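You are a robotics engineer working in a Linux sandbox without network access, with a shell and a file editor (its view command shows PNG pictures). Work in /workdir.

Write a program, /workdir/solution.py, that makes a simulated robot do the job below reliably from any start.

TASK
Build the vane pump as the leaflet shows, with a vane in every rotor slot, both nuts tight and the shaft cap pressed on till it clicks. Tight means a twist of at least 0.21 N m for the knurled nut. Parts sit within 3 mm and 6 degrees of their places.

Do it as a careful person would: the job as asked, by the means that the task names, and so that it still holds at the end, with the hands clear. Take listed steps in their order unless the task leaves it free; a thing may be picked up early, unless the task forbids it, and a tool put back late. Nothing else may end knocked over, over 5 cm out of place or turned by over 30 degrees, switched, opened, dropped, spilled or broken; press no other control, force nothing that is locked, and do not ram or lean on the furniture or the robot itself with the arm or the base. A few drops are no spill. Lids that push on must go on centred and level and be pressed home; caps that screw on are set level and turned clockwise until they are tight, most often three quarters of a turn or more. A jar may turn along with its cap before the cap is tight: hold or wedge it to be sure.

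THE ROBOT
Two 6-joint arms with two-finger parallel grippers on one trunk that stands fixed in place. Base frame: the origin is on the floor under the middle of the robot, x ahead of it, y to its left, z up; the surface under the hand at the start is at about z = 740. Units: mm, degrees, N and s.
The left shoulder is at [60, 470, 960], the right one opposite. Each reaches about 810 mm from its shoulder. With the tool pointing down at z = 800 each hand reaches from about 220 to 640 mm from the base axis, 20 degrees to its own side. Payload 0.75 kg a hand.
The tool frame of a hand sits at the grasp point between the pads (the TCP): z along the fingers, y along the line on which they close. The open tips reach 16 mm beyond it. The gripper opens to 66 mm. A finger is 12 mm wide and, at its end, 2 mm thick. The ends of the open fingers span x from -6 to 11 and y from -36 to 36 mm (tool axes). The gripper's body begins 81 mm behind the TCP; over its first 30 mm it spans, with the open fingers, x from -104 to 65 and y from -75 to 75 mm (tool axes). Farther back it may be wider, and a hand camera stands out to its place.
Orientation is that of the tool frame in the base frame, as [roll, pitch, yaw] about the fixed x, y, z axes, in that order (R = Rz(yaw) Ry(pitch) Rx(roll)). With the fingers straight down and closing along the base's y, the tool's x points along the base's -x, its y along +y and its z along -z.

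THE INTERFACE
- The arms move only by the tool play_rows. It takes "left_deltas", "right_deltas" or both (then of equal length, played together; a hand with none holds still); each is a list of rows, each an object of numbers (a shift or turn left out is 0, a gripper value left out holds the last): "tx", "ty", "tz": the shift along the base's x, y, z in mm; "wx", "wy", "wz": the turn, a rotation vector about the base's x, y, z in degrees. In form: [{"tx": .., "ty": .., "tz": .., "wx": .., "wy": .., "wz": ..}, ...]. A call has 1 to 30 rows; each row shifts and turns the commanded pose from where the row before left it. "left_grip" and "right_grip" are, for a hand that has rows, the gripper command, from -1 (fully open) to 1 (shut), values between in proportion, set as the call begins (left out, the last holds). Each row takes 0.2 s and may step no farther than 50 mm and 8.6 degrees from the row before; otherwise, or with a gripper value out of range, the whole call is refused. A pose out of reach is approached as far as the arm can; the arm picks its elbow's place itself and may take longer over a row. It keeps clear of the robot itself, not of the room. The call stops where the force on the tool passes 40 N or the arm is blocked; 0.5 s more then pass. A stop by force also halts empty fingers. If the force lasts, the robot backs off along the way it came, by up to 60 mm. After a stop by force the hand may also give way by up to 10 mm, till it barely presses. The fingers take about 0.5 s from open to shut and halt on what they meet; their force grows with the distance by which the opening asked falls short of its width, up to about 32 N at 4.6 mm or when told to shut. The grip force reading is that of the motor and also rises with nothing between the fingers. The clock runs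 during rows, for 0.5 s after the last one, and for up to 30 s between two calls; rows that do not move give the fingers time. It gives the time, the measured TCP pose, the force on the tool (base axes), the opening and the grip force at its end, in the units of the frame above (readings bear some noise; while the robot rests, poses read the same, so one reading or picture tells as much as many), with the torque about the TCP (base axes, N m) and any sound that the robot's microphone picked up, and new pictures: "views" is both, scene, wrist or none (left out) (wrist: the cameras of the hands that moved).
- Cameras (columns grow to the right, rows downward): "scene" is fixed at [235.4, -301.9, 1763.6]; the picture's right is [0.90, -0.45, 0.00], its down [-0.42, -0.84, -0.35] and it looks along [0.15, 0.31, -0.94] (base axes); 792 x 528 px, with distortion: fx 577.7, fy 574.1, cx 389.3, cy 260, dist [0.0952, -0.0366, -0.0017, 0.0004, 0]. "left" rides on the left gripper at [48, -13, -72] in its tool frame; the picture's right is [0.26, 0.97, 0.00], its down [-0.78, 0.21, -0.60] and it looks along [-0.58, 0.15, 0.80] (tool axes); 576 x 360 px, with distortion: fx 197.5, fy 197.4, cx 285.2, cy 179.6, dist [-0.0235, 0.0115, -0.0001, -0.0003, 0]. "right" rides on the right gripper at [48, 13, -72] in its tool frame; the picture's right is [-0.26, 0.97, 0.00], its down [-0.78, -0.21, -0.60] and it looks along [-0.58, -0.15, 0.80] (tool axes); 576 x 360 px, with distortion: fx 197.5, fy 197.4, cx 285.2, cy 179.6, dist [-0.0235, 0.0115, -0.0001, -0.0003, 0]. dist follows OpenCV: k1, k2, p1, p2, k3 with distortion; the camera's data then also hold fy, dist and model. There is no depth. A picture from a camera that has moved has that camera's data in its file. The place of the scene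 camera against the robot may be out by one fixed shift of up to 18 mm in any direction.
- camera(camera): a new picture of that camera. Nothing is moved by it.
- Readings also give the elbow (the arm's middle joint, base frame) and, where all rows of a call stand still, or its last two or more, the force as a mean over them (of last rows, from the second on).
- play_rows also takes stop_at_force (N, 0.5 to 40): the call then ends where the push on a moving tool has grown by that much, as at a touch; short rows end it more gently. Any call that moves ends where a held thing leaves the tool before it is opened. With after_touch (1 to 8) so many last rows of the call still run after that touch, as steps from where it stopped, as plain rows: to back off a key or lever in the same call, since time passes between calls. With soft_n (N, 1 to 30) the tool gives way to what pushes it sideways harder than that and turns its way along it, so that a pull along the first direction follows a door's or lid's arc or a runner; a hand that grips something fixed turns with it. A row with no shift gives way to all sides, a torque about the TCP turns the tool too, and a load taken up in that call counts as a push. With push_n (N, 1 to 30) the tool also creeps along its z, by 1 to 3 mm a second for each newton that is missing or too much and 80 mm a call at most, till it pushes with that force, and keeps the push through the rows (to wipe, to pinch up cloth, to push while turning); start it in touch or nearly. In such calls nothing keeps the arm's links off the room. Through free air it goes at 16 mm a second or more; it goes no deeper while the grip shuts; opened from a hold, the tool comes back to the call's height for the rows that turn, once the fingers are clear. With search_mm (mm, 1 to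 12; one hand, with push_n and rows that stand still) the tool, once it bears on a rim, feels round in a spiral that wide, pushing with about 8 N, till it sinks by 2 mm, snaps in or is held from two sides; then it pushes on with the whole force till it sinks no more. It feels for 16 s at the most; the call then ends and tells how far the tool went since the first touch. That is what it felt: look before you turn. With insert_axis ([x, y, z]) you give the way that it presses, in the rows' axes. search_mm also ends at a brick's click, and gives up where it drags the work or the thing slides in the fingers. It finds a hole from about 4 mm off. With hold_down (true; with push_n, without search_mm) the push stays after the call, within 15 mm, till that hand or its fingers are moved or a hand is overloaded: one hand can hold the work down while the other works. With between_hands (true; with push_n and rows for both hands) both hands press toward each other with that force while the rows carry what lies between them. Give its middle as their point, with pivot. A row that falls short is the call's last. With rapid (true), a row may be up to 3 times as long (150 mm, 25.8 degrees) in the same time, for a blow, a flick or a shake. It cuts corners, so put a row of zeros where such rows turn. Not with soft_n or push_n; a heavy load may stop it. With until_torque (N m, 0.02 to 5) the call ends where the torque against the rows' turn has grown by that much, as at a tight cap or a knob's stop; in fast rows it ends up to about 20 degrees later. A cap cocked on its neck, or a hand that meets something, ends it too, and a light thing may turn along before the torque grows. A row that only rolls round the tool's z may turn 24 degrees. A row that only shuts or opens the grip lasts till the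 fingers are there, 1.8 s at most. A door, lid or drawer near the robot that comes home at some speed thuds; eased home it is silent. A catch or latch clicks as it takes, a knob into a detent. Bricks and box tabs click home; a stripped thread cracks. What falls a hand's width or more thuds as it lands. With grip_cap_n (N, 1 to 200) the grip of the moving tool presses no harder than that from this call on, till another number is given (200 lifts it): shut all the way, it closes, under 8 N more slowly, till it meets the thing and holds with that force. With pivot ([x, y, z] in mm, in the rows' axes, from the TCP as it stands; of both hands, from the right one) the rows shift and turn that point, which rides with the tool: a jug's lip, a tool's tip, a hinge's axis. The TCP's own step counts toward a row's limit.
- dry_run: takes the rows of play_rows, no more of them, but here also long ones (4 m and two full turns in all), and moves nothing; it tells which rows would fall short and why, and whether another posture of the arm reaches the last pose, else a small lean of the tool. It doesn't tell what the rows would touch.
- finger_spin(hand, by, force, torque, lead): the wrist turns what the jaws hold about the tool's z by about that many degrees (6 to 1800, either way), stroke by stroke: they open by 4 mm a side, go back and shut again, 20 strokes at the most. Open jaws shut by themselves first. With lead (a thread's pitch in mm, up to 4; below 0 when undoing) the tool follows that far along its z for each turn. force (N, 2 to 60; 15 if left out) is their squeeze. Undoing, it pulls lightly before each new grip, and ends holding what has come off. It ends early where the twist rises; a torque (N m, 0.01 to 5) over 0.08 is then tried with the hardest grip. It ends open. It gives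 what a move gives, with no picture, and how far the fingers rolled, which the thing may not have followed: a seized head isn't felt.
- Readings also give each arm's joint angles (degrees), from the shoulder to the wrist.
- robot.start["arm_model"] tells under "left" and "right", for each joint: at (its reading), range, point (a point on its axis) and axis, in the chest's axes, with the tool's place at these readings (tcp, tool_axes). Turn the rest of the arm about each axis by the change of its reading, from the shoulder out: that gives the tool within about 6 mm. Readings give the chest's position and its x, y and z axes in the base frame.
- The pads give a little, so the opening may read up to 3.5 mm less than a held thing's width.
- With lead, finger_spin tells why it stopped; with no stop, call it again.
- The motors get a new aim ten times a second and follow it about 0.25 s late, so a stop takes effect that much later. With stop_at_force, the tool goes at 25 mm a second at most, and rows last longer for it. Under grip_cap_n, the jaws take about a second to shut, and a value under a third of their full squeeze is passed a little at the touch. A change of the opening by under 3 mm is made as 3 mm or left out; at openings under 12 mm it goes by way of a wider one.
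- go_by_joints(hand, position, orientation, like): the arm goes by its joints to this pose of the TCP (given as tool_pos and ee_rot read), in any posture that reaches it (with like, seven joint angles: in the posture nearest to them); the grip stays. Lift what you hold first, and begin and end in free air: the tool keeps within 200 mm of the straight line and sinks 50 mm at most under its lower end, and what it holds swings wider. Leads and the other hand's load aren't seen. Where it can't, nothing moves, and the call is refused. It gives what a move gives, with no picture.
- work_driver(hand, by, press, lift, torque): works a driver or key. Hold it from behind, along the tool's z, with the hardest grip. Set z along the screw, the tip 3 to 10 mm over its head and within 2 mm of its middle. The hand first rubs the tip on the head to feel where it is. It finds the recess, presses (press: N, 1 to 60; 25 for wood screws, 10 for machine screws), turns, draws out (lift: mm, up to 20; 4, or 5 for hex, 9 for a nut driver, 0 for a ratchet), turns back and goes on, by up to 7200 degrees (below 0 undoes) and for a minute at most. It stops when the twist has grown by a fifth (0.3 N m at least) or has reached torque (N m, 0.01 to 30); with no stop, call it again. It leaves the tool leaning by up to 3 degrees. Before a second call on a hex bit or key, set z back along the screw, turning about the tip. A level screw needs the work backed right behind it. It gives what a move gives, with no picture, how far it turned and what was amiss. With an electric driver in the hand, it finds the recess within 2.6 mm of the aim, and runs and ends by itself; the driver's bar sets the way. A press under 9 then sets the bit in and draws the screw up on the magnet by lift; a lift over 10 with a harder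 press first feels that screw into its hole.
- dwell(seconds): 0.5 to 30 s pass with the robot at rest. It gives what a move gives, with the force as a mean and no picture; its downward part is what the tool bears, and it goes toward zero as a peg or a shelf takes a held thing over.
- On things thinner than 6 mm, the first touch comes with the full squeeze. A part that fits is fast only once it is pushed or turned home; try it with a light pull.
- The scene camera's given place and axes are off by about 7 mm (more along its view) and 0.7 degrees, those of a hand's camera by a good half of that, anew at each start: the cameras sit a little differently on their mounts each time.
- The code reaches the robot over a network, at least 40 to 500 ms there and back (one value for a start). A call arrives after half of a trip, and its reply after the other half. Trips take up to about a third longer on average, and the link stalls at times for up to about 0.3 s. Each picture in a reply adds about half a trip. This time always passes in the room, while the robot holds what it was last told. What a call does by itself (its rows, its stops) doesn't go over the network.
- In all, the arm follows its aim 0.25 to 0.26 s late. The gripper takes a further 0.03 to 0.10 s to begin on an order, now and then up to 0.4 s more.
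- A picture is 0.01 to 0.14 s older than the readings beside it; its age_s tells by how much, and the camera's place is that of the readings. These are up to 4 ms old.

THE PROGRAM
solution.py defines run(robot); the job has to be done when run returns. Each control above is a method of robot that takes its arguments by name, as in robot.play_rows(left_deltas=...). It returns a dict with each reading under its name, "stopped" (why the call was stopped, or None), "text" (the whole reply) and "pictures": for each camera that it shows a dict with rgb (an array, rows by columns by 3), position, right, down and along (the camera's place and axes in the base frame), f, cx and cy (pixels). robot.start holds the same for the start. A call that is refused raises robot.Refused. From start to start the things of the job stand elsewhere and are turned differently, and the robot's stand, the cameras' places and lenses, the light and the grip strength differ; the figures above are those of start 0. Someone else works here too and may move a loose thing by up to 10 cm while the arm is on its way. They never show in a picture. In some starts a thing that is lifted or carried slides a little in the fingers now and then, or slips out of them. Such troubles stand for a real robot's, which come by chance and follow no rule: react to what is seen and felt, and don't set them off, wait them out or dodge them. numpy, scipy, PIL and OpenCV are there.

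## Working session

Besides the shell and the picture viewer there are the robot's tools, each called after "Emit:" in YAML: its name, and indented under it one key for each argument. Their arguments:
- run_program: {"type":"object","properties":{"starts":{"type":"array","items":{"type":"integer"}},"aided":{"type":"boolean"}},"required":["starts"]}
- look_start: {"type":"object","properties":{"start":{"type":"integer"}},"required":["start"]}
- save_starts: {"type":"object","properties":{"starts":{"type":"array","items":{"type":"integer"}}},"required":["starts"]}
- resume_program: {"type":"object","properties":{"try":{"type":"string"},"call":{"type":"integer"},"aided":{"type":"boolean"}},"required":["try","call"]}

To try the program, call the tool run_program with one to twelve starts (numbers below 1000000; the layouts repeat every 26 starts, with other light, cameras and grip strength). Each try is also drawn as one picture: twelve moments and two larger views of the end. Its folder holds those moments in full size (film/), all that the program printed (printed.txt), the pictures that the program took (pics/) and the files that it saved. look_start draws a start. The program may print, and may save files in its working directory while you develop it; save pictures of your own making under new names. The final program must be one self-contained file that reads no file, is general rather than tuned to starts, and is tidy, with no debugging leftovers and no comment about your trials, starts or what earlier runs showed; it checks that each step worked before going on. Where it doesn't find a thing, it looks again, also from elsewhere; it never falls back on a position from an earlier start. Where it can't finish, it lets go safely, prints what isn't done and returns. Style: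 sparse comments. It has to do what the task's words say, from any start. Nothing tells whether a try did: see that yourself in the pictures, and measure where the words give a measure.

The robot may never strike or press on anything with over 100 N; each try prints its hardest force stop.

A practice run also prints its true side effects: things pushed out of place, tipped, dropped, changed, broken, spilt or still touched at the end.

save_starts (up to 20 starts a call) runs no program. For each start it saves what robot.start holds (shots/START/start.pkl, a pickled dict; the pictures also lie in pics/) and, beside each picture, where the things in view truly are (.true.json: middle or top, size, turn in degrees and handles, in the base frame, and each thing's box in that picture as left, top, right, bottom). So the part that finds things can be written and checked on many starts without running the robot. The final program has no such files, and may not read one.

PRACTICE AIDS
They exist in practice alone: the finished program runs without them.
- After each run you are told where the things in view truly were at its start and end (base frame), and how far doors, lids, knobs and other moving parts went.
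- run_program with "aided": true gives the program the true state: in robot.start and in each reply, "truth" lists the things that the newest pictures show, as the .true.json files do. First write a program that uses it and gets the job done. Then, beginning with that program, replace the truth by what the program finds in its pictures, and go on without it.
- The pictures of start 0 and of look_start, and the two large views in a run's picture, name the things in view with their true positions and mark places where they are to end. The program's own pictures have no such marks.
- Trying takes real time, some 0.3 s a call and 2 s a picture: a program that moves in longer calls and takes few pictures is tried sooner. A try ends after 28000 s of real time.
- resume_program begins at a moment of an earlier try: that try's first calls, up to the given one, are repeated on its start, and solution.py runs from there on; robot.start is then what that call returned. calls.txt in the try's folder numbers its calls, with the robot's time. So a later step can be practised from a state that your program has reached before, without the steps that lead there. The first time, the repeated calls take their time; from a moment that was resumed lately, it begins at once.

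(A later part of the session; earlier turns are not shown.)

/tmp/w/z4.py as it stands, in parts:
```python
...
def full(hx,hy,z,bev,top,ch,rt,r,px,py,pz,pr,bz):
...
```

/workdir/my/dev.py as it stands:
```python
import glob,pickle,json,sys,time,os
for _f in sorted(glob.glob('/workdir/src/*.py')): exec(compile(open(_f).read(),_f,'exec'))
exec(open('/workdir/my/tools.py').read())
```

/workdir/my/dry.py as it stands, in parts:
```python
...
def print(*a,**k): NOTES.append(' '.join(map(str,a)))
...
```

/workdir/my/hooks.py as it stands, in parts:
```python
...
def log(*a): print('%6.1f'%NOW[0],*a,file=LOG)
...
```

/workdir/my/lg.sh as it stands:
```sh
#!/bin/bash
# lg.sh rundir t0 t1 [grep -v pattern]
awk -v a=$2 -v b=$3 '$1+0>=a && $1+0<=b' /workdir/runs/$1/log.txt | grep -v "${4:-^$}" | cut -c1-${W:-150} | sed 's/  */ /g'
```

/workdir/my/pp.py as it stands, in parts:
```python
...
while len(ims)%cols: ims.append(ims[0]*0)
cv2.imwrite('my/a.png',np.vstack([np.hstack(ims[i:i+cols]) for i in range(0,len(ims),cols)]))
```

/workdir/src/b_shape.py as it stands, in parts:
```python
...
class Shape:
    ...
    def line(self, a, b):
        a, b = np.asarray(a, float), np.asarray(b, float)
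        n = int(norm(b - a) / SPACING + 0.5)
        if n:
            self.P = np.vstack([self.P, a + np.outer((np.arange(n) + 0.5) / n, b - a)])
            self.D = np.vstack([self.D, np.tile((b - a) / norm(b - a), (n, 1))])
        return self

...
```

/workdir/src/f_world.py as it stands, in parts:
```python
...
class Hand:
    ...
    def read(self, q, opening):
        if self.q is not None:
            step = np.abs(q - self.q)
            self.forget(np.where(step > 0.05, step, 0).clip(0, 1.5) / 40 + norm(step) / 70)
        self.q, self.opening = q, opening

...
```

```bash
cd /workdir && grep -n "does not go in" runs/046_start22[567]/printed.txt; sed -n '1,203p' src/h_plan.py
```

```text
# ---------------------------------------------------------------- clearance, ways and grips

FAR = 30.0
SWEEP, TILTS = np.arange(0, 360, 10), np.arange(-40, 66, 5)


class Body:
    """Solids and skin points of several shapes in one frame."""

    def __init__(self, placed=(), grow=0.0):
        self.solids = [s.at(M, grow) for shape, M in placed for s in shape.solids]
        self.skin = np.vstack([np.zeros((0, 3))] + [xf(M, shape.skin) for shape, M in placed])
        self.grow = np.full(len(self.skin), grow)

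    def __add__(self, other):
        both = Body()
        both.solids, both.skin = self.solids + other.solids, np.vstack([self.skin, other.skin])
        both.grow = np.r_[self.grow, other.grow]
        return both

    def clearance(self, poses, room):
        """How near this body comes to the table or to room, at each pose; FAR at the most."""
        R, p = poses[:, :3, :3], poses[:, :3, 3]
        skin = self.skin @ R.transpose(0, 2, 1) + p[:, None]
        gap = np.minimum(skin[..., 2].min(1) - TABLE, FAR)
        low, high = skin.min((0, 1)) - FAR - 15, skin.max((0, 1)) + FAR + 15
        keep = ((room.skin > low) & (room.skin < high)).all(1)
        points, grow = room.skin[keep], room.grow[keep]
        for s in self.solids:
            i, j = np.nonzero(cdist(R @ s.centre + p, points) < s.radius + FAR)
            np.minimum.at(gap, i, s.distance(np.einsum('nk,nkj->nj', points[j] - p[i], R[i])) - grow[j])
        flat_skin = skin.reshape(-1, 3)
        for s in room.solids:
            if norm(np.clip(s.centre, low, high) - s.centre) < s.radius:
                i = np.flatnonzero(cdist(flat_skin, s.centre[None])[:, 0] < s.radius + FAR)
                np.minimum.at(gap, i // len(self.skin), s.distance(flat_skin[i]))
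        return gap


STAND = Body([(stand(), np.eye(4))])


def hand_body(opening, load=None, at=np.eye(4), grow=0.0):
    return Body([(hand_shape(round(opening)), at)] + ([(load.kind.shape, at @ load.M)] if load else []), grow)


def arm_body(arm, pose=None):
    """A hand with its load and forearm, and a margin, as something for the other hand to keep clear of."""
    pose = arm.pose() if pose is None else pose
    _, _, points = chain(arm.name, np.nan_to_num(inverse(arm.name, pose)))
    forearm = Shape().hull([p + c for p in points[2:4] for c in grid(*[(-36, 36)] * 3)])
    return hand_body(arm.hand.opening, arm.load, pose, 12) + Body([(forearm, np.eye(4))], 12)


def crowding(gap, least, ample):
    return np.where(gap < least, np.inf, np.maximum(1 - (gap - least) / (ample - least), 0) ** 2)


def pinches(azimuths, height):
    """Tool poses, by azimuth and tilt, that pinch the z axis with the fingertips down to height."""
    poses = np.array([[tool((0, 0, 0), a, t) for t in TILTS] for a in azimuths])
    lowest = (poses[..., 2, :3] @ np.array([(8.1, 0, 16.3), (-1.8, 0, 16.3)]).T).min(-1)
    poses[..., :3, 3] = -poses[..., :3, :3] @ PINCH
    poses[..., 2, 3] = height - lowest
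    return poses


@functools.lru_cache(None)
def grip_poses(kind, hold):
    """A hold as tool poses in the thing's frame, by like side, azimuth on that side and tilt."""
    centre = UP * (hold.height + 5)
    poses = frame(centre + (hold.x, 0, 0), rx(hold.roll)) @ frame(-centre) @ pinches(hold.azimuths, hold.height)
    return np.array([flat(yaw=side) @ inv(hold.rest) @ poses for side in range(0, 360, kind.period or 10)])


def above_ground(kind, hold, rest):
    """Which grips of a hold keep the hand off the table while the thing lies on it in a rest."""
    grips = flat(z=TABLE + 1.5) @ rest @ grip_poses(kind, hold)
    return (hand_body(hold.width).clearance(grips.reshape(-1, 4, 4), Body()) > 0.5).reshape(grips.shape[:-2])


def skews(kind, hold):
    """Small turns by which the open fingers may stand askew to a plate, which they then square up: price, turn."""
    angles = grid((0, 5, -5), (0, 8, -8), [0]) if kind in PLATES and not hold.spare else [(0, 0, 0)]
    return [(abs(roll) / 10 + abs(yaw) / 20, frame(kind.middle, rz(yaw) @ rx(roll)) @ frame(-kind.middle))
            for roll, yaw, _ in angles]


def pose_costs(hand, poses, rise, weight=0.0, room=None, first=None, then=None):
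    """How awkward it is to come down by rise to each tool pose, with the fingers at one opening and then at another."""
    shape, poses = poses.shape[:-2], poses.reshape(-1, 4, 4)
    above, near = (poses + frame(shift) - np.eye(4) for shift in (rise, 1.5 * UP))
    q, q_above = inverse(hand, poses), inverse(hand, above)
    cost = np.maximum(strain(q), strain(q_above)) + 0.4 * (poses[:, 2, 2] + 1)
    cost += 0.1 * (np.nan_to_num(q[:, 5]) / 90) ** 2 + np.where(np.abs(q - q_above).max(1) < 60, 0, np.inf)
    cost += np.interp(burden(hand, poses, weight), (900, 1050, 1150), (0, 0.9, 3.5))
    if room is not None:
        for opening, at, least, ample, price in ((first, near, -0.5, 4, 3), (then, near, -2.5, 3, 1),
                                                 (first, above, 1, 10, 0.7)):
            i = np.flatnonzero(cost < np.inf)
            if len(i):
                cost[i] += price * crowding(hand_body(opening).clearance(at[i], room), least, ample)
    return cost.reshape(shape)


def joint_path(corners, pace=1.0):
    path = []
    for a, b in zip(corners, corners[1:]):
        n = int(np.max(np.abs(b - a) / JOINT_PACE / pace)) + 1
        path += [a + (b - a) * (k + 1) / n for k in range(n)]
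    return path


def safest(arm, ways, room):
    """The first way, given by corners, that is clear and within the shoulder's strength; else nearly so, or None."""
    body, best = hand_body(max(arm.hand.opening, arm.asked), arm.load), (-5.0, None)
    for corners in ways:
        path = np.array([corners[0]] + joint_path(corners, 0.4))
        poses = np.array([forward(arm.name, q) for q in path])
        went, gap = np.r_[0, np.cumsum(norm(np.diff(poses[:, :3, 3], axis=0), axis=1))], body.clearance(poses, room)
        need = np.minimum(np.minimum(gap[0] + 0.2 * went, gap[-1] + 0.2 * (went[-1] - went)) - 1, 20)
        hoist = -np.diff(path[:, 1]).clip(None, 0) @ (burden(arm.name, poses[1:], arm.weight) > STALL)
        spare = min(((gap - need) / (1 + need.clip(0) / 15)).min(), 1 - 3 * hoist)
        if spare > 0:
            return corners
        best = max(best, (spare, corners), key=lambda c: c[0])
    return best[1]


def find_way(arm, goal, room):
    """Corners, in joint angles, of a clear way to goal; None if there is none."""
    a, b = arm.hand.joints(), inverse(arm.name, goal)
    if np.isnan(b).any():
        return None

    def lifted(q, height, back=0):
        pose = forward(arm.name, q)
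        inward = (shoulder(arm.name) - pose[:3, 3]) * (1, 1, 0)
        for more in (0, 15, 40):
            up = inverse(arm.name, shifted(pose, UP * height + inward / norm(inward) * (back + more)))
            if strain(up) < np.inf and np.abs(up - q).max() < 70:
                return up
        return q - (0, height / 10, 0, 0, 0, 0)

    home = inverse(arm.name, home_pose(arm.name))
    ways, lifts = [[a, b]], [(25, 0), (55, 0), (40, 50), (90, 0), (90, 60), (140, 20), (60, 120), (160, 100)]
    for lift in lifts:
        up_a, up_b = lifted(a, *lift), lifted(b, *lift)
        ways += [[a, up_a, b], [a, up_b, b], [a, up_a, up_b, b]]
    for height in (30, 70, 130):
        ways += [[a, lifted(a, height), home, lifted(b, height), b]]
    if max(arm.burden(a), arm.burden(b)) > HEAVY:
        ways += [[a, lifted(a, *lift), lifted(b, height, 130), b]
                 for lift in lifts + [(0, 60), (110, 160)] for height in (20, 60)]
    return safest(arm, sorted(ways, key=lambda w: len(arm.paced(joint_path(w)))), room)


def tuck(arm, room):
    """Corners of a way that eases the shoulder without it: the elbow lifts the load, and the wrist swings it inward."""
    q, ways = arm.hand.joints(), []
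    for height, aside, yaw in grid((0, 35, 65, 90), (0, 8, -8, 16, -16, 24, -24),
                                   (50, -50, 90, -90, 130, -130, 165, -165)):
        up, aside = by_elbow(arm.name, raised(arm.pose(), height), q[1]), np.r_[aside, np.zeros(5)]
        pose = forward(arm.name, up + aside)
        wrist = frame(xf(pose, (0, 0, -WRIST)))
        poses = np.array([wrist @ flat(yaw=yaw * k / 4) @ inv(wrist) @ pose for k in range(5)])
        swing = np.vstack([inverse(arm.name, poses), by_elbow(arm.name, raised(poses[-1], -height), q[1])])
        for first, rest in itertools.product([up, q + aside / 2, q + aside][:1 + 2 * aside.any()], (swing[:-1], swing)):
            way = np.vstack([q, first, rest])
            if ((strain(way[1:]) < np.inf).all() and np.abs(np.diff(way, axis=0)).max() < 70
                    and arm.burden(way[-1]) < arm.burden(q) - 20):
                ways.append(list(way))
    return safest(arm, sorted(ways, key=lambda w: max(arm.burden(w[-1]), HEAVY - 30) + len(joint_path(w))), room)


def home_pose(hand):
    return tool((300, 400 * SIDES[hand], 1000), -15 * SIDES[hand], -5)


def parks(hand):
    side = SIDES[hand]
    return [tool((230, 640 * side, 1020), 42 * side, -10), home_pose(hand),
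            tool((250, 170 * side, 1060), -55 * side, -5)]


def shadow(hand, pose, eye, points):
    """Which points an arm at a tool pose hides from eye."""
    joints = np.vstack([chain(hand, inverse(hand, pose))[2][1:4], pose[:3, 3]])
    links = np.vstack(np.linspace(joints[:-1], joints[1:], 8)) - eye
    along = links @ ((points - eye) / norm(points - eye, axis=1)[:, None]).T
    return ((along > 0) & ((links ** 2).sum(1)[:, None] - along ** 2 < 80 ** 2)).any(0)


def viewpoints(hand, target, distances, elevations, aims=(6, 14, 22)):
    """Tool poses from which the hand's camera has target clear of its fingers."""
    poses = []
    for azimuth, elevation, aim, distance in itertools.product(range(0, 360, 15), elevations, aims, distances):
        pose = tool((0, 0, 0), azimuth, 90 - elevation - aim)
        eye = target - rz(azimuth) @ ry(elevation) @ (distance, 0, 0)
        poses.append(shifted(pose, eye - xf(pose, CAMERA[hand][:3, 3])))
    return np.array(poses)
```

```bash
cd /workdir && grep -n "does not go in" runs/046_start22[567]/log.txt; cat /tmp/w/z.py; t=$(grep "does not go in" runs/046_start226/log.txt | awk '{print int($1)}'); W=170 my/lg.sh 046_start226 $((t-110)) $((t+2)) | head -120
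```

```text
runs/046_start225/log.txt:1081:1767.1 PRINT tightening nut 2: the nut does not go in
runs/046_start226/log.txt:1110:1956.9 PRINT tightening nut 2: the nut does not go in
runs/046_start227/log.txt:1288:2088.6 PRINT pressing the cap on: the cap does not go in
exec(open('/workdir/my/dev.py').read())
exec(open('/workdir/my/hooks.py').read())
class Refused(Exception): pass
def reload(run,n):
    st,pics,T,focus=pickle.load(open(f'/workdir/runs/{run}/st/{n:03d}.pkl','rb'));c=loads(st);P={}
    for h,(p,q,o) in pics.items():
        P[c.arms[h]]={**p,'rgb':cv2.imdecode(p['rgb'],1)};c.arms[h].hand.read(q,o)
    if not hasattr(c,'gains'): c.gains=dict(scene=1,left=1,right=1)
    c.snap=lambda *a:P
    return c,list(P),[c.world.things[i] for i in focus],T
def redo(run,n):
    c,arms,focus,T=reload(run,n);_look(c,arms,*focus);return c,arms
def zoom(c,a,things,size=640,**k):
    v=c.views[a];S_=c.world.sights(v,a.hand.camera,things)
    return overlay(v,[si.project(c.world.relative(a.hand.camera,t)[0])[0] for t,si in S_.items()],size=size,dot=4,gamma=.65,**k)
1846.9 mv r 7 c [464 -13 887] miss [-0.3 5.6 4.7] 0.9 Fz 5
1847.9 look 322 r[-0.2 0.1 0] l[-0.1 0 0] body:0.61/42 nut:0.71/115 held [13.3 0.1 26] t0.6 inB [-40.3 -13.1 59.8 109.7]
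1847.9 off [1.7 5 0.8 -0.2 -0.5 -0.3]
1850.6 mv r 6 c [464 -13 888] miss [-0.8 5.7 4] 0.9 Fz 5
1851.5 look 323 r[-0.1 -0.1 0] l[0 0 0] body:0.62/40 nut:0.70/115 held [13.6 0.1 25.8] t0.2 inB [-40.7 -13.6 59.9 109.6]
1851.5 off [1.4 5.6 0.9 0.3 -0.3 -0.4]
1853.7 mv r 3 c [464 -13 897] miss [-0.5 3.3 -0.8] 0.7 Fz -4
1854.6 look 324 r[0.2 0.1 0] l[0 -0.2 0] body:0.64/50 nut:0.70/114 held [13.5 0.1 25.8] t0.5 inB [-38.2 -13.7 64.3 110.2]
1856.3 mv r 1 [464 -12 895] miss [0.7 0.7 0.3] 0.4 Fz -4
1857.2 mv r 1 [464 -12 894] miss [0.5 0.6 0.5] 0.4 Fz -3
1858.2 look 325 r[0 0.1 0.3] l[0 0.2 0] body:0.62/51 nut:0.69/114 held [13.5 0.1 25.8] t1.6 inB [-35.8 -12.3 63.5 109.6]
1859.9 mv r 1 [464 -12 896] miss [-0.8 2.2 1.1] 0.4 Fz -3
1860.8 mv r 1 [464 -12 896] miss [-0.8 2.5 1.4] 0.4 Fz -3
1861.8 look 326 r[0.1 -0.1 -0.4] l[0 0 0] body:0.60/51 nut:0.69/114 held [13.5 0.1 25.9] t0.9 inB [-37.3 -13.7 65.2 109.4]
1863.3 mv r 1 [464 -12 896] miss [-0.8 2.3 1.4] 0.3 Fz -2
1864.2 mv r 1 [464 -12 896] miss [-0.8 2.3 1.6] 0.3 Fz -3
1865.2 look 327 r[0.1 0 0.1] l[0 0 0] body:0.54/51 nut:0.68/114 held [13.4 0.1 25.9] t0.9 inB [-37.4 -13.7 65.8 109.4]
1868.1 mv r 7 c [464 -13 892] miss [-0.8 4.4 1.1] 0.6 Fz 2
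1869.1 look 328 r[-0.2 0 -0.2] l[0 0 0] body:0.62/42 nut:0.69/115 held [13.5 0.1 25.9] t0.3 inB [-39.6 -13.8 60.9 109.8]
1869.1 off [0.9 4.6 1.9 0.3 -0.4 -0.2]
1872.0 mv r 7 c [464 -13 888] miss [-0.1 5 3.6] 1.1 Fz 6
1873.0 look 329 r[-0.1 0 0.1] l[0 0 0] body:0.63/41 nut:0.68/118 held [13.7 0.1 25.7] t0.3 inB [-40.4 -12.8 59.8 109.4]
1873.0 off [2 5 0.8 0.1 -0.4 -0.6]
1875.0 mv r 3 c [464 -13 897] miss [-2.9 4.6 -0.4] 0.4 Fz -4
1876.0 look 330 r[0.3 0 0.3] l[0 0 0] body:0.56/50 nut:0.68/118 held [13.6 0.1 25.7] t0.1 inB [-39.6 -15.6 65 109.9]
1877.6 mv r 1 [464 -13 896] miss [-2.6 3.7 0.4] 0.5 Fz -2
1878.6 mv r 1 [464 -13 896] miss [-2.6 3.5 0.5] 0.5 Fz -4
1879.6 look 331 r[-0.1 -0.2 -0.1] l[0 0 0] body:0.55/50 nut:0.69/118 held [13.7 0.1 25.7] t0.7 inB [-38.6 -15.2 64.5 110.1]
1881.1 mv r 1 [464 -13 896] miss [-2.2 3.6 1.1] 0.5 Fz -3
1882.0 mv r 1 [464 -13 896] miss [-2 3.3 1.8] 0.5 Fz -3
1883.0 look 332 r[-0.2 0 -0.2] l[0 0 0] body:0.53/52 nut:0.68/117 held [13.6 0.1 25.7] t0.7 inB [-38.5 -14.9 65.9 109.9]
1884.7 mv r 1 [464 -13 896] miss [-0.4 4.3 1.1] 0.8 Fz -3
1885.6 mv r 1 [464 -13 896] miss [-0.8 4.1 1.4] 0.7 Fz -2
1886.6 look 333 r[-0.1 -0.1 0.2] l[0 -0.2 0] body:0.52/50 nut:0.70/117 held [13.6 0.1 25.8] t0.8 inB [-38.9 -13.7 65.4 109.5]
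1889.4 mv r 7 c [464 -13 892] miss [-0.6 3.4 0.2] 0.5 Fz 2
1890.4 look 334 r[0 0.4 -0.3] l[0 0 0] body:0.60/42 nut:0.68/117 held [13.7 0.1 25.7] t0.3 inB [-38.8 -13.6 59.9 109.8]
1890.4 off [0.7 3.8 0.9 0.2 -0.4 -0.2]
1892.8 mv r 6 c [464 -13 888] miss [0 4.4 4.2] 0.8 Fz 5
1893.8 look 335 r[0 0.2 0.1] l[0 0.1 0.1] body:0.63/40 nut:0.67/117 held [13.7 0.1 25.7] t0.5 inB [-39.9 -12.8 59.9 109.7]
1893.8 off [1.9 4.6 0.9 0.4 -0.6 -0.3]
1895.9 mv r 3 c [465 -13 897] miss [0.4 4.2 0.8] 0.9 Fz -5
1896.8 look 336 r[0.1 -0.3 -0.1] l[0 0 0] body:0.57/50 nut:0.69/117 held [13.7 0.1 25.6] t0.8 inB [-39.1 -12 66.2 109.7]
1898.4 mv r 1 [464 -12 896] miss [1.2 2.1 2.6] 0.6 Fz -5
1899.3 mv r 1 [464 -12 897] miss [0.7 1.7 1.3] 0.6 Fz -4
1900.3 look 337 r[-0.1 0.1 0] l[0 0 0] body:0.56/51 nut:0.68/118 held [13.7 0.1 25.6] t1.3 inB [-37.1 -12.1 66.8 109.6]
1902.0 mv r 1 [464 -12 896] miss [-1.8 4 2.6] 0.6 Fz -2
1902.9 mv r 1 [464 -13 896] miss [-1.6 4.2 2.5] 0.5 Fz -1
1903.9 look 338 r[0.1 0 -0.1] l[0 0 0] body:0.58/54 nut:0.70/116 held [13.7 0.1 25.6] t0.8 inB [-39.4 -14.3 66.5 109.7]
1905.3 mv r 1 [464 -13 896] miss [-1.5 4.2 2.6] 0.4 Fz -1
1906.3 mv r 1 [464 -13 896] miss [-1.6 4.1 2.7] 0.4 Fz -2
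1907.2 look 339 r[0 0 -0.1] l[0 0 0] body:0.59/54 nut:0.70/116 held [13.7 0.1 25.7] t0.8 inB [-39.3 -14.4 66.7 109.6]
1910.1 mv r 7 c [465 -13 893] miss [-1.6 3.5 -1.3] 0.3 Fz 2
1911.1 look 340 r[0 0.1 -0.1] l[0 0 0] body:0.61/43 nut:0.70/118 held [13.7 0.1 25.7] t0.3 inB [-38.6 -14.5 59.8 109.8]
1911.1 off [-0.2 3.9 0.8 0 -0.2 -0.2]
1913.5 mv r 6 c [465 -13 888] miss [0.4 4.8 4.2] 1.1 Fz 4
1914.5 look 341 r[-0.2 0.1 0.1] l[0 0 0] body:0.61/41 nut:0.69/117 held [13.7 0.1 25.6] t0.9 inB [-40.2 -12.4 59.9 109.8]
1914.5 off [2.4 4.7 0.9 0.4 -1.1 -0.2]
1916.6 mv r 3 c [465 -13 897] miss [-1.4 4.1 -1.1] 0.5 Fz -6
1917.5 look 342 r[0.2 -0.2 0.1] l[0 0 0] body:0.57/49 nut:0.72/118 held [13.7 0.1 25.6] t0.5 inB [-39.1 -13.8 64.6 109.9]
1919.0 mv r 1 [464 -12 896] miss [1.2 1.9 2.9] 0.6 Fz -3
1920.0 mv r 1 [464 -12 897] miss [0.7 2 2.2] 0.5 Fz -5
1920.9 look 343 r[0 0.1 -0.2] l[0 0 0] body:0.57/54 nut:0.70/119 held [13.7 0.1 25.6] t1.4 inB [-37.2 -12 68 109.4]
1922.5 mv r 1 [464 -12 896] miss [-0.3 4 2.8] 0.8 Fz -1
1923.5 mv r 1 [464 -12 896] miss [-1.6 3.8 1.4] 0.5 Fz -2
1924.6 look 344 r[0.1 0 -0.2] l[0 0 0] body:0.56/50 nut:0.71/117 held [13.7 0.1 25.6] t1.0 inB [-38.5 -14.7 64.8 109.5]
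1926.1 mv r 1 [464 -12 896] miss [-3 3.7 0.4] 0.3 Fz -2
1927.0 mv r 1 [464 -13 896] miss [-2.9 3.5 0.6] 0.3 Fz -2
1928.0 look 345 r[0 0 0.1] l[0 0 0] body:0.57/51 nut:0.71/118 held [13.7 0.1 25.6] t0.9 inB [-38.4 -15.8 64.9 109.7]
1930.8 mv r 7 c [465 -13 891] miss [-1.5 3.9 0.5] 0.4 Fz 2
1931.8 look 346 r[-0.2 0.1 -0.1] l[0 0 0] body:0.61/42 nut:0.70/118 held [13.8 0.1 25.6] t0.2 inB [-39.3 -14.5 59.8 109.8]
1931.8 off [0 4.6 0.8 0.3 -0.3 -0.1]
1934.3 mv r 6 c [465 -13 888] miss [-1.1 4.6 4] 0.7 Fz 6
1935.2 look 347 r[-0.1 0.2 0.2] l[0 0 0] body:0.65/40 nut:0.68/118 held [13.9 0.1 25.5] t0.4 inB [-39.9 -13.9 59.8 109.7]
1935.2 off [0.8 4.9 0.8 -0.2 -0.2 -0.3]
1937.3 mv r 3 c [465 -13 897] miss [-2.4 4.4 -1.7] 0.5 Fz -3
1938.2 look 348 r[0.2 -0.3 -0.1] l[0 0 0] body:0.63/50 nut:0.68/117 held [14 0.1 25.4] t0.6 inB [-38.8 -14.9 63.5 110.1]
1939.9 mv r 1 [465 -13 896] miss [-2.4 4.7 2.9] 0.6 Fz -4
1941.1 mv r 1 [465 -13 896] miss [-3.7 3.4 0.1] 0.6 Fz -2
1942.0 look 349 r[0.1 0.1 -0.1] l[0 0 0] body:0.62/49 nut:0.70/118 held [14 0.1 25.3] t0.4 inB [-38.4 -16.4 64 109.5]
1943.7 mv r 1 [464 -13 896] miss [-3.3 3.4 0.6] 0.1 Fz -4
1944.7 mv r 1 [464 -13 896] miss [-3.1 3.5 0.8] 0.3 Fz -3
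1945.6 look 350 r[-0.2 -0.1 -0.2] l[0 0 0] body:0.61/49 nut:0.71/118 held [14 0.1 25.4] t0.4 inB [-38 -16.9 63.1 109.9]
1947.3 mv r 1 [464 -13 896] miss [-2.7 4.3 1.8] 0.5 Fz -4
1948.5 mv r 1 [464 -13 896] miss [-2.7 4 0.5] 0.6 Fz -2
1949.4 look 351 r[0.1 0.1 0.3] l[0 0 0] body:0.57/50 nut:0.70/118 held [14 0.1 25.3] t0.8 inB [-39.1 -15.4 64.7 109.8]
1952.3 mv r 7 c [465 -13 891] miss [-2.5 3.9 0.9] 0.3 Fz 1
1953.3 look 352 r[-0.1 -0.2 -0.2] l[0 0 0] body:0.65/40 nut:0.69/118 held [14 0.2 25.4] t0.3 inB [-39.3 -14.4 59.9 110]
1953.3 off [0.1 4.5 0.9 0.3 -0.5 0]
1956.0 mv r 6 c [465 -13 887] miss [-0.2 4.7 4.5] 1.1 Fz 6
1956.9 look 353 r[0 0 0.1] l[0 0 0] body:0.59/41 nut:0.75/119 held [13.6 0 26.2] t3.1 inB [-41.1 -12.4 59.8 109.4]
1956.9 off [2.7 5.5 0.8 2.6 -2.2 -0.5]
1956.9 PRINT tightening nut 2: the nut does not go in
```

```bash
cd /workdir && export OMP_NUM_THREADS=1 && cat > /tmp/w/mvs.py <<'E'
import sys
exec(open('/workdir/my/dev.py').read())
np.set_printoptions(precision=2,suppress=True,linewidth=200)
run,t0,t1=sys.argv[1],float(sys.argv[2]),float(sys.argv[3])
M=pickle.load(open(f'runs/{run}/moves.pkl','rb'))
T=[float(l.split()[0]) for l in open(f'runs/{run}/log.txt') if ' mv ' in l[:12]]
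for t,(name,free,w,q0,a0,path,aim,q,lag,st) in zip(T,M):
    if t0<=t<=t1: print(t,name[0],'fc'[not free],len(path),'q',q,'miss',q-path[-1],'aim-q',aim-q,'lag',lag[:3,0],lag[:3,1])
E
python /tmp/w/mvs.py 046_start226 1770 1865
```

```text
1771.2 r c 7 q [ 43.39  44.8   55.98  16.83  61.86 -41.67] miss [ 0.43  0.09 -0.6   0.28 -0.66  0.09] aim-q [-0.59 -0.52 -0.45 -0.    0.85 -0.33] lag [-0.07 -1.02 -1.41] [0.09 0.86 0.38]
1774.3 r c 3 q [ 42.35  42.88  59.39  20.43  59.07 -44.38] miss [ 0.31  0.32 -0.45  0.01 -0.55  0.18] aim-q [-0.46 -2.45 -0.6   0.27  0.34 -0.42] lag [-0.07 -1.02 -1.41] [0.09 0.86 0.38]
1777.1 r f 1 q [ 42.4   42.81  59.41  19.08  59.37 -43.32] miss [ 0.03 -0.02 -0.05 -0.02 -0.44  0.3 ] aim-q [-0.19 -2.12 -1.01 -0.15  0.63 -0.16] lag [-0.07 -1.02 -1.41] [0.09 0.86 0.38]
1778.0 r f 1 q [ 42.39  42.76  59.48  19.17  59.29 -43.38] miss [-0.01 -0.05  0.07  0.16 -0.57 -0.05] aim-q [-0.14 -2.07 -1.13 -0.32  0.76 -0.1 ] lag [-0.07 -1.02 -1.41] [0.09 0.86 0.38]
1780.5 r f 1 q [ 42.45  42.69  59.48  18.9   59.3  -43.43] miss [ 0.04  0.01 -0.1  -0.08 -0.34  0.3 ] aim-q [-0.2  -2.   -1.13 -0.09  0.54 -0.53] lag [-0.07 -1.02 -1.41] [0.09 0.86 0.38]
1781.5 r f 1 q [ 42.48  42.66  59.47  18.83  59.29 -43.46] miss [ 0.03 -0.03 -0.01  0.01 -0.45  0.19] aim-q [-0.18 -1.97 -1.12 -0.18  0.64 -0.43] lag [-0.07 -1.02 -1.41] [0.09 0.86 0.38]
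1784.2 r f 1 q [ 42.49  42.57  59.5   19.69  59.11 -44.24] miss [ 0.23 -0.05 -0.28  0.11 -0.36  0.06] aim-q [-0.39 -1.88 -0.78  0.17  0.56 -0.3 ] lag [-0.07 -1.02 -1.41] [0.09 0.86 0.38]
1785.2 r f 1 q [ 42.5   42.54  59.51  19.68  59.12 -44.23] miss [ 0.34 -0.03 -0.43 -0.28 -0.23  0.5 ] aim-q [-0.49 -1.85 -0.63  0.55  0.43 -0.74] lag [-0.07 -1.02 -1.41] [0.09 0.86 0.38]
1788.8 r c 7 q [ 42.61  42.68  60.27  19.68  58.13 -44.65] miss [ 0.37  0.19 -0.28 -0.15 -0.54  0.24] aim-q [-0.55 -0.59 -0.78  0.41  0.33 -0.48] lag [-0.07 -1.02 -1.41] [0.09 0.86 0.38]
1792.7 r c 7 q [ 42.5   42.95  60.29  20.75  57.83 -44.71] miss [ 0.44  0.06 -0.55  0.18 -0.43  0.42] aim-q [-0.41 -0.47 -0.51  0.13  0.62 -0.28] lag [-0.07 -1.02 -1.41] [0.09 0.86 0.38]
1796.5 r c 7 q [ 42.54  42.95  60.5   20.88  57.12 -44.65] miss [ 0.51  0.04 -0.57  0.14 -0.75  0.29] aim-q [-0.67 -0.45 -0.49  0.11  0.55 -0.52] lag [-0.07 -1.02 -1.41] [0.09 0.86 0.38]
1799.6 r c 3 q [ 42.31  41.44  62.77  21.99  55.24 -46.1 ] miss [ 0.52  0.39 -0.59 -0.3  -0.48  0.48] aim-q [-0.68 -2.5  -0.47  0.58  0.28 -0.72] lag [-0.07 -1.02 -1.41] [0.09 0.86 0.38]
1802.0 r f 1 q [ 42.18  41.28  62.91  22.31  55.52 -46.04] miss [ 0.46 -0.08 -0.09 -0.15 -0.62  0.21] aim-q [-0.62 -2.04 -0.97  0.43  0.82 -0.45] lag [-0.07 -1.02 -1.41] [0.09 0.86 0.38]
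1803.0 r f 1 q [ 42.13  41.26  62.92  22.49  55.55 -46.19] miss [ 0.42 -0.02 -0.26 -0.03 -0.4   0.12] aim-q [-0.58 -2.03 -0.8   0.31  0.6  -0.36] lag [-0.07 -1.02 -1.41] [0.09 0.86 0.38]
1805.4 r f 1 q [ 42.16  41.21  63.    22.4   55.44 -46.12] miss [ 0.53 -0.04 -0.08 -0.51 -0.52  0.64] aim-q [-0.69 -1.97 -0.98  0.79  0.72 -0.88] lag [-0.07 -1.02 -1.41] [0.09 0.86 0.38]
1806.4 r f 1 q [ 42.16  41.19  62.98  22.4   55.47 -46.11] miss [ 0.52 -0.01 -0.19 -0.49 -0.39  0.62] aim-q [-0.67 -1.96 -0.87  0.77  0.59 -0.86] lag [-0.07 -1.02 -1.41] [0.09 0.86 0.38]
1808.8 r f 1 q [ 42.13  41.07  63.06  22.4   55.51 -46.12] miss [ 0.48 -0.11 -0.19 -0.46 -0.2   0.7 ] aim-q [-0.63 -1.84 -0.86  0.74  0.4  -0.94] lag [-0.07 -1.02 -1.41] [0.09 0.86 0.38]
1810.0 r f 1 q [ 42.05  41.14  62.87  22.91  55.25 -46.82] miss [ 0.37  0.07 -0.61  0.04 -0.21  0.03] aim-q [-0.53 -1.91 -0.45  0.24  0.01 -0.27] lag [-0.07 -1.02 -1.41] [0.09 0.86 0.38]
1813.6 r c 7 q [ 41.84  41.2   63.91  24.27  54.   -48.18] miss [ 0.43  0.31 -0.61  0.09 -0.35  0.32] aim-q [-0.4  -0.69 -0.45  0.19  0.15 -0.18] lag [-0.07 -1.02 -1.41] [0.09 0.86 0.38]
1817.6 r c 7 q [ 41.84  41.63  63.6   23.38  54.24 -47.4 ] miss [ 0.27  0.14 -0.32  0.05 -0.62  0.4 ] aim-q [-0.43 -0.53 -0.73  0.25  0.82 -0.26] lag [-0.07 -1.02 -1.41] [0.09 0.86 0.38]
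1821.5 r c 7 q [ 41.77  41.63  63.72  23.76  53.85 -47.65] miss [ 0.29 -0.01 -0.6   0.07 -0.61  0.47] aim-q [-0.43 -0.38 -0.46  0.21  0.41 -0.71] lag [-0.07 -1.02 -1.41] [0.09 0.86 0.38]
1824.5 r c 3 q [ 41.55  41.16  63.71  24.65  54.49 -48.41] miss [ 0.43  0.42 -0.72 -0.3  -0.35  0.45] aim-q [-0.59 -2.53 -0.34  0.58  0.55 -0.69] lag [-0.07 -1.02 -1.41] [0.09 0.86 0.38]
1827.0 r f 1 q [ 41.57  41.01  63.85  24.65  54.68 -48.81] miss [ 0.42 -0.11  0.1  -0.17 -0.67  0.13] aim-q [-0.57 -2.01 -1.15  0.45  0.87 -0.37] lag [-0.07 -1.02 -1.41] [0.09 0.86 0.38]
1828.0 r f 1 q [ 41.57  41.    63.82  24.64  54.72 -48.79] miss [ 0.42 -0.02 -0.15 -0.27 -0.38  0.33] aim-q [-0.58 -1.99 -0.91  0.55  0.59 -0.57] lag [-0.07 -1.02 -1.41] [0.09 0.86 0.38]
1830.4 r f 1 q [ 41.52  40.97  63.76  24.76  54.79 -48.96] miss [ 0.36 -0.01 -0.2  -0.12 -0.37  0.16] aim-q [-0.52 -1.97 -0.86  0.4   0.58 -0.41] lag [-0.07 -1.02 -1.41] [0.09 0.86 0.38]
1831.3 r f 1 q [ 41.54  40.95  63.74  24.74  54.82 -48.92] miss [ 0.4  -0.02 -0.26 -0.22 -0.32  0.31] aim-q [-0.55 -1.95 -0.8   0.51  0.53 -0.55] lag [-0.07 -1.02 -1.41] [0.09 0.86 0.38]
1834.0 r f 1 q [ 41.55  40.35  65.96  25.88  51.95 -50.29] miss [ 0.48  0.32 -0.46 -0.24 -0.58  0.51] aim-q [-0.63 -2.42 -0.6   0.53  0.38 -0.75] lag [-0.07 -1.02 -1.41] [0.09 0.86 0.38]
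1835.1 r f 1 q [ 41.53  40.27  65.38  25.98  52.54 -50.23] miss [ 0.48 -0.08 -0.34  0.08 -0.79  0.24] aim-q [-0.64 -2.2  -1.35  0.19  1.   -0.49] lag [-0.07 -1.19 -1.27] [0.09 0.86 0.39]
1839.2 r c 7 q [ 41.55  40.75  65.26  26.06  52.8  -50.28] miss [ 0.47  0.17 -0.33  0.24 -0.43  0.28] aim-q [-0.45 -0.73 -0.5   0.07  0.66 -0.15] lag [-0.07 -1.19 -1.19] [0.09 0.86 0.38]
1843.1 r c 7 q [ 41.51  40.97  65.39  26.    52.65 -50.56] miss [ 0.44  0.1  -0.51 -0.1  -0.07  0.47] aim-q [-0.59 -0.65 -0.32  0.38  0.3  -0.72] lag [-0.07 -1.19 -1.19] [0.09 0.86 0.38]
1846.9 r c 7 q [ 41.44  40.83  65.84  26.48  51.78 -51.06] miss [ 0.43 -0.06 -0.53  0.07 -0.5   0.36] aim-q [-0.41 -0.48 -0.31  0.19  0.3  -0.61] lag [-0.07 -1.19 -1.19] [0.09 0.86 0.38]
1850.6 r c 6 q [ 41.27  40.66  66.45  27.7   51.16 -52.06] miss [ 0.44 -0.04 -0.41  0.26 -0.55  0.38] aim-q [-0.42 -0.51 -0.42  0.04  0.35 -0.24] lag [-0.07 -1.19 -1.19] [0.09 0.86 0.38]
1853.7 r c 3 q [ 41.09  40.17  66.46  27.45  51.73 -52.63] miss [ 0.37  0.17 -0.05 -0.16 -0.75 -0.1 ] aim-q [-0.52 -2.44 -0.79 -0.    0.98 -0.15] lag [-0.07 -1.19 -1.19] [0.09 0.86 0.38]
1856.3 r f 1 q [ 41.19  40.15  66.4   25.99  51.97 -51.43] miss [ 0.09 -0.02  0.02 -0.22 -0.4   0.26] aim-q [-0.25 -2.26 -0.86  0.05  0.63 -0.13] lag [-0.07 -1.19 -1.19] [0.09 0.86 0.38]
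1857.2 r f 1 q [ 41.26  40.09  66.48  25.75  51.87 -51.3 ] miss [ 0.08 -0.07  0.08 -0.15 -0.39 -0.08] aim-q [-0.23 -2.19 -0.94 -0.01  0.61  0.21] lag [-0.07 -1.19 -1.19] [0.09 0.86 0.38]
1859.9 r f 1 q [ 41.3   39.99  66.39  26.21  52.06 -51.15] miss [ 0.35 -0.08 -0.05 -0.47 -0.38  0.57] aim-q [-0.5  -2.1  -0.85  0.76  0.6  -0.82] lag [-0.07 -1.19 -1.19] [0.09 0.86 0.38]
1860.8 r f 1 q [ 41.29  39.96  66.39  26.34  52.06 -51.33] miss [ 0.35 -0.03 -0.22 -0.47 -0.18  0.47] aim-q [-0.5  -2.07 -0.61  0.76  0.41 -0.72] lag [-0.07 -1.19 -1.19] [0.09 0.86 0.38]
1863.3 r f 1 q [ 41.29  39.91  66.43  26.34  52.08 -51.32] miss [ 0.35 -0.01 -0.27 -0.54 -0.11  0.64] aim-q [-0.5  -2.02 -0.57  0.83  0.33 -0.89] lag [-0.07 -1.19 -1.19] [0.09 0.86 0.38]
1864.2 r f 1 q [ 41.29  39.9   66.41  26.33  52.1  -51.3 ] miss [ 0.34 -0.01 -0.31 -0.54 -0.05  0.65] aim-q [-0.5  -2.01 -0.53  0.84  0.27 -0.9 ] lag [-0.07 -1.19 -1.19] [0.09 0.86 0.38]
```

```bash
cd /workdir && export OMP_NUM_THREADS=1 && cat > /tmp/w/mv0.py <<'E'
import sys
exec(open('/workdir/my/dev.py').read())
W,H=1500,230
ims=[]
for run in sys.argv[1:]:
    M=pickle.load(open(f'runs/{run}/moves.pkl','rb'))
    T=[float(l.split()[0]) for l in open(f'runs/{run}/log.txt') if ' mv ' in l[:12]]
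    im=np.full((H,W,3),255,np.uint8)
    for v in (-0.5,0,0.5): cv2.line(im,(0,int(H/2-v*130)),(W,int(H/2-v*130)),(200,200,200))
    for t in range(0,2600,200): cv2.putText(im,str(t),(int(t*0.57),H-4),0,.4,(0,0,0))
    for t,(name,free,w,q0,a0,path,aim,q,lag,st) in zip(T,M):
        if free: cv2.circle(im,(int(t*0.57),int(H/2-(aim-q)[0]*130)),2,(0,0,255) if name=='right' else (255,0,0),-1)
    cv2.putText(im,run,(4,14),0,.5,(0,0,0))
    ims.append(im)
cv2.imwrite('my/a.png',np.vstack(ims))
E
rm -f my/a.png; python /tmp/w/mv0.py 046_start226 046_start225 046_start227 046_start228 046_start222
```

```text
(no output)
```

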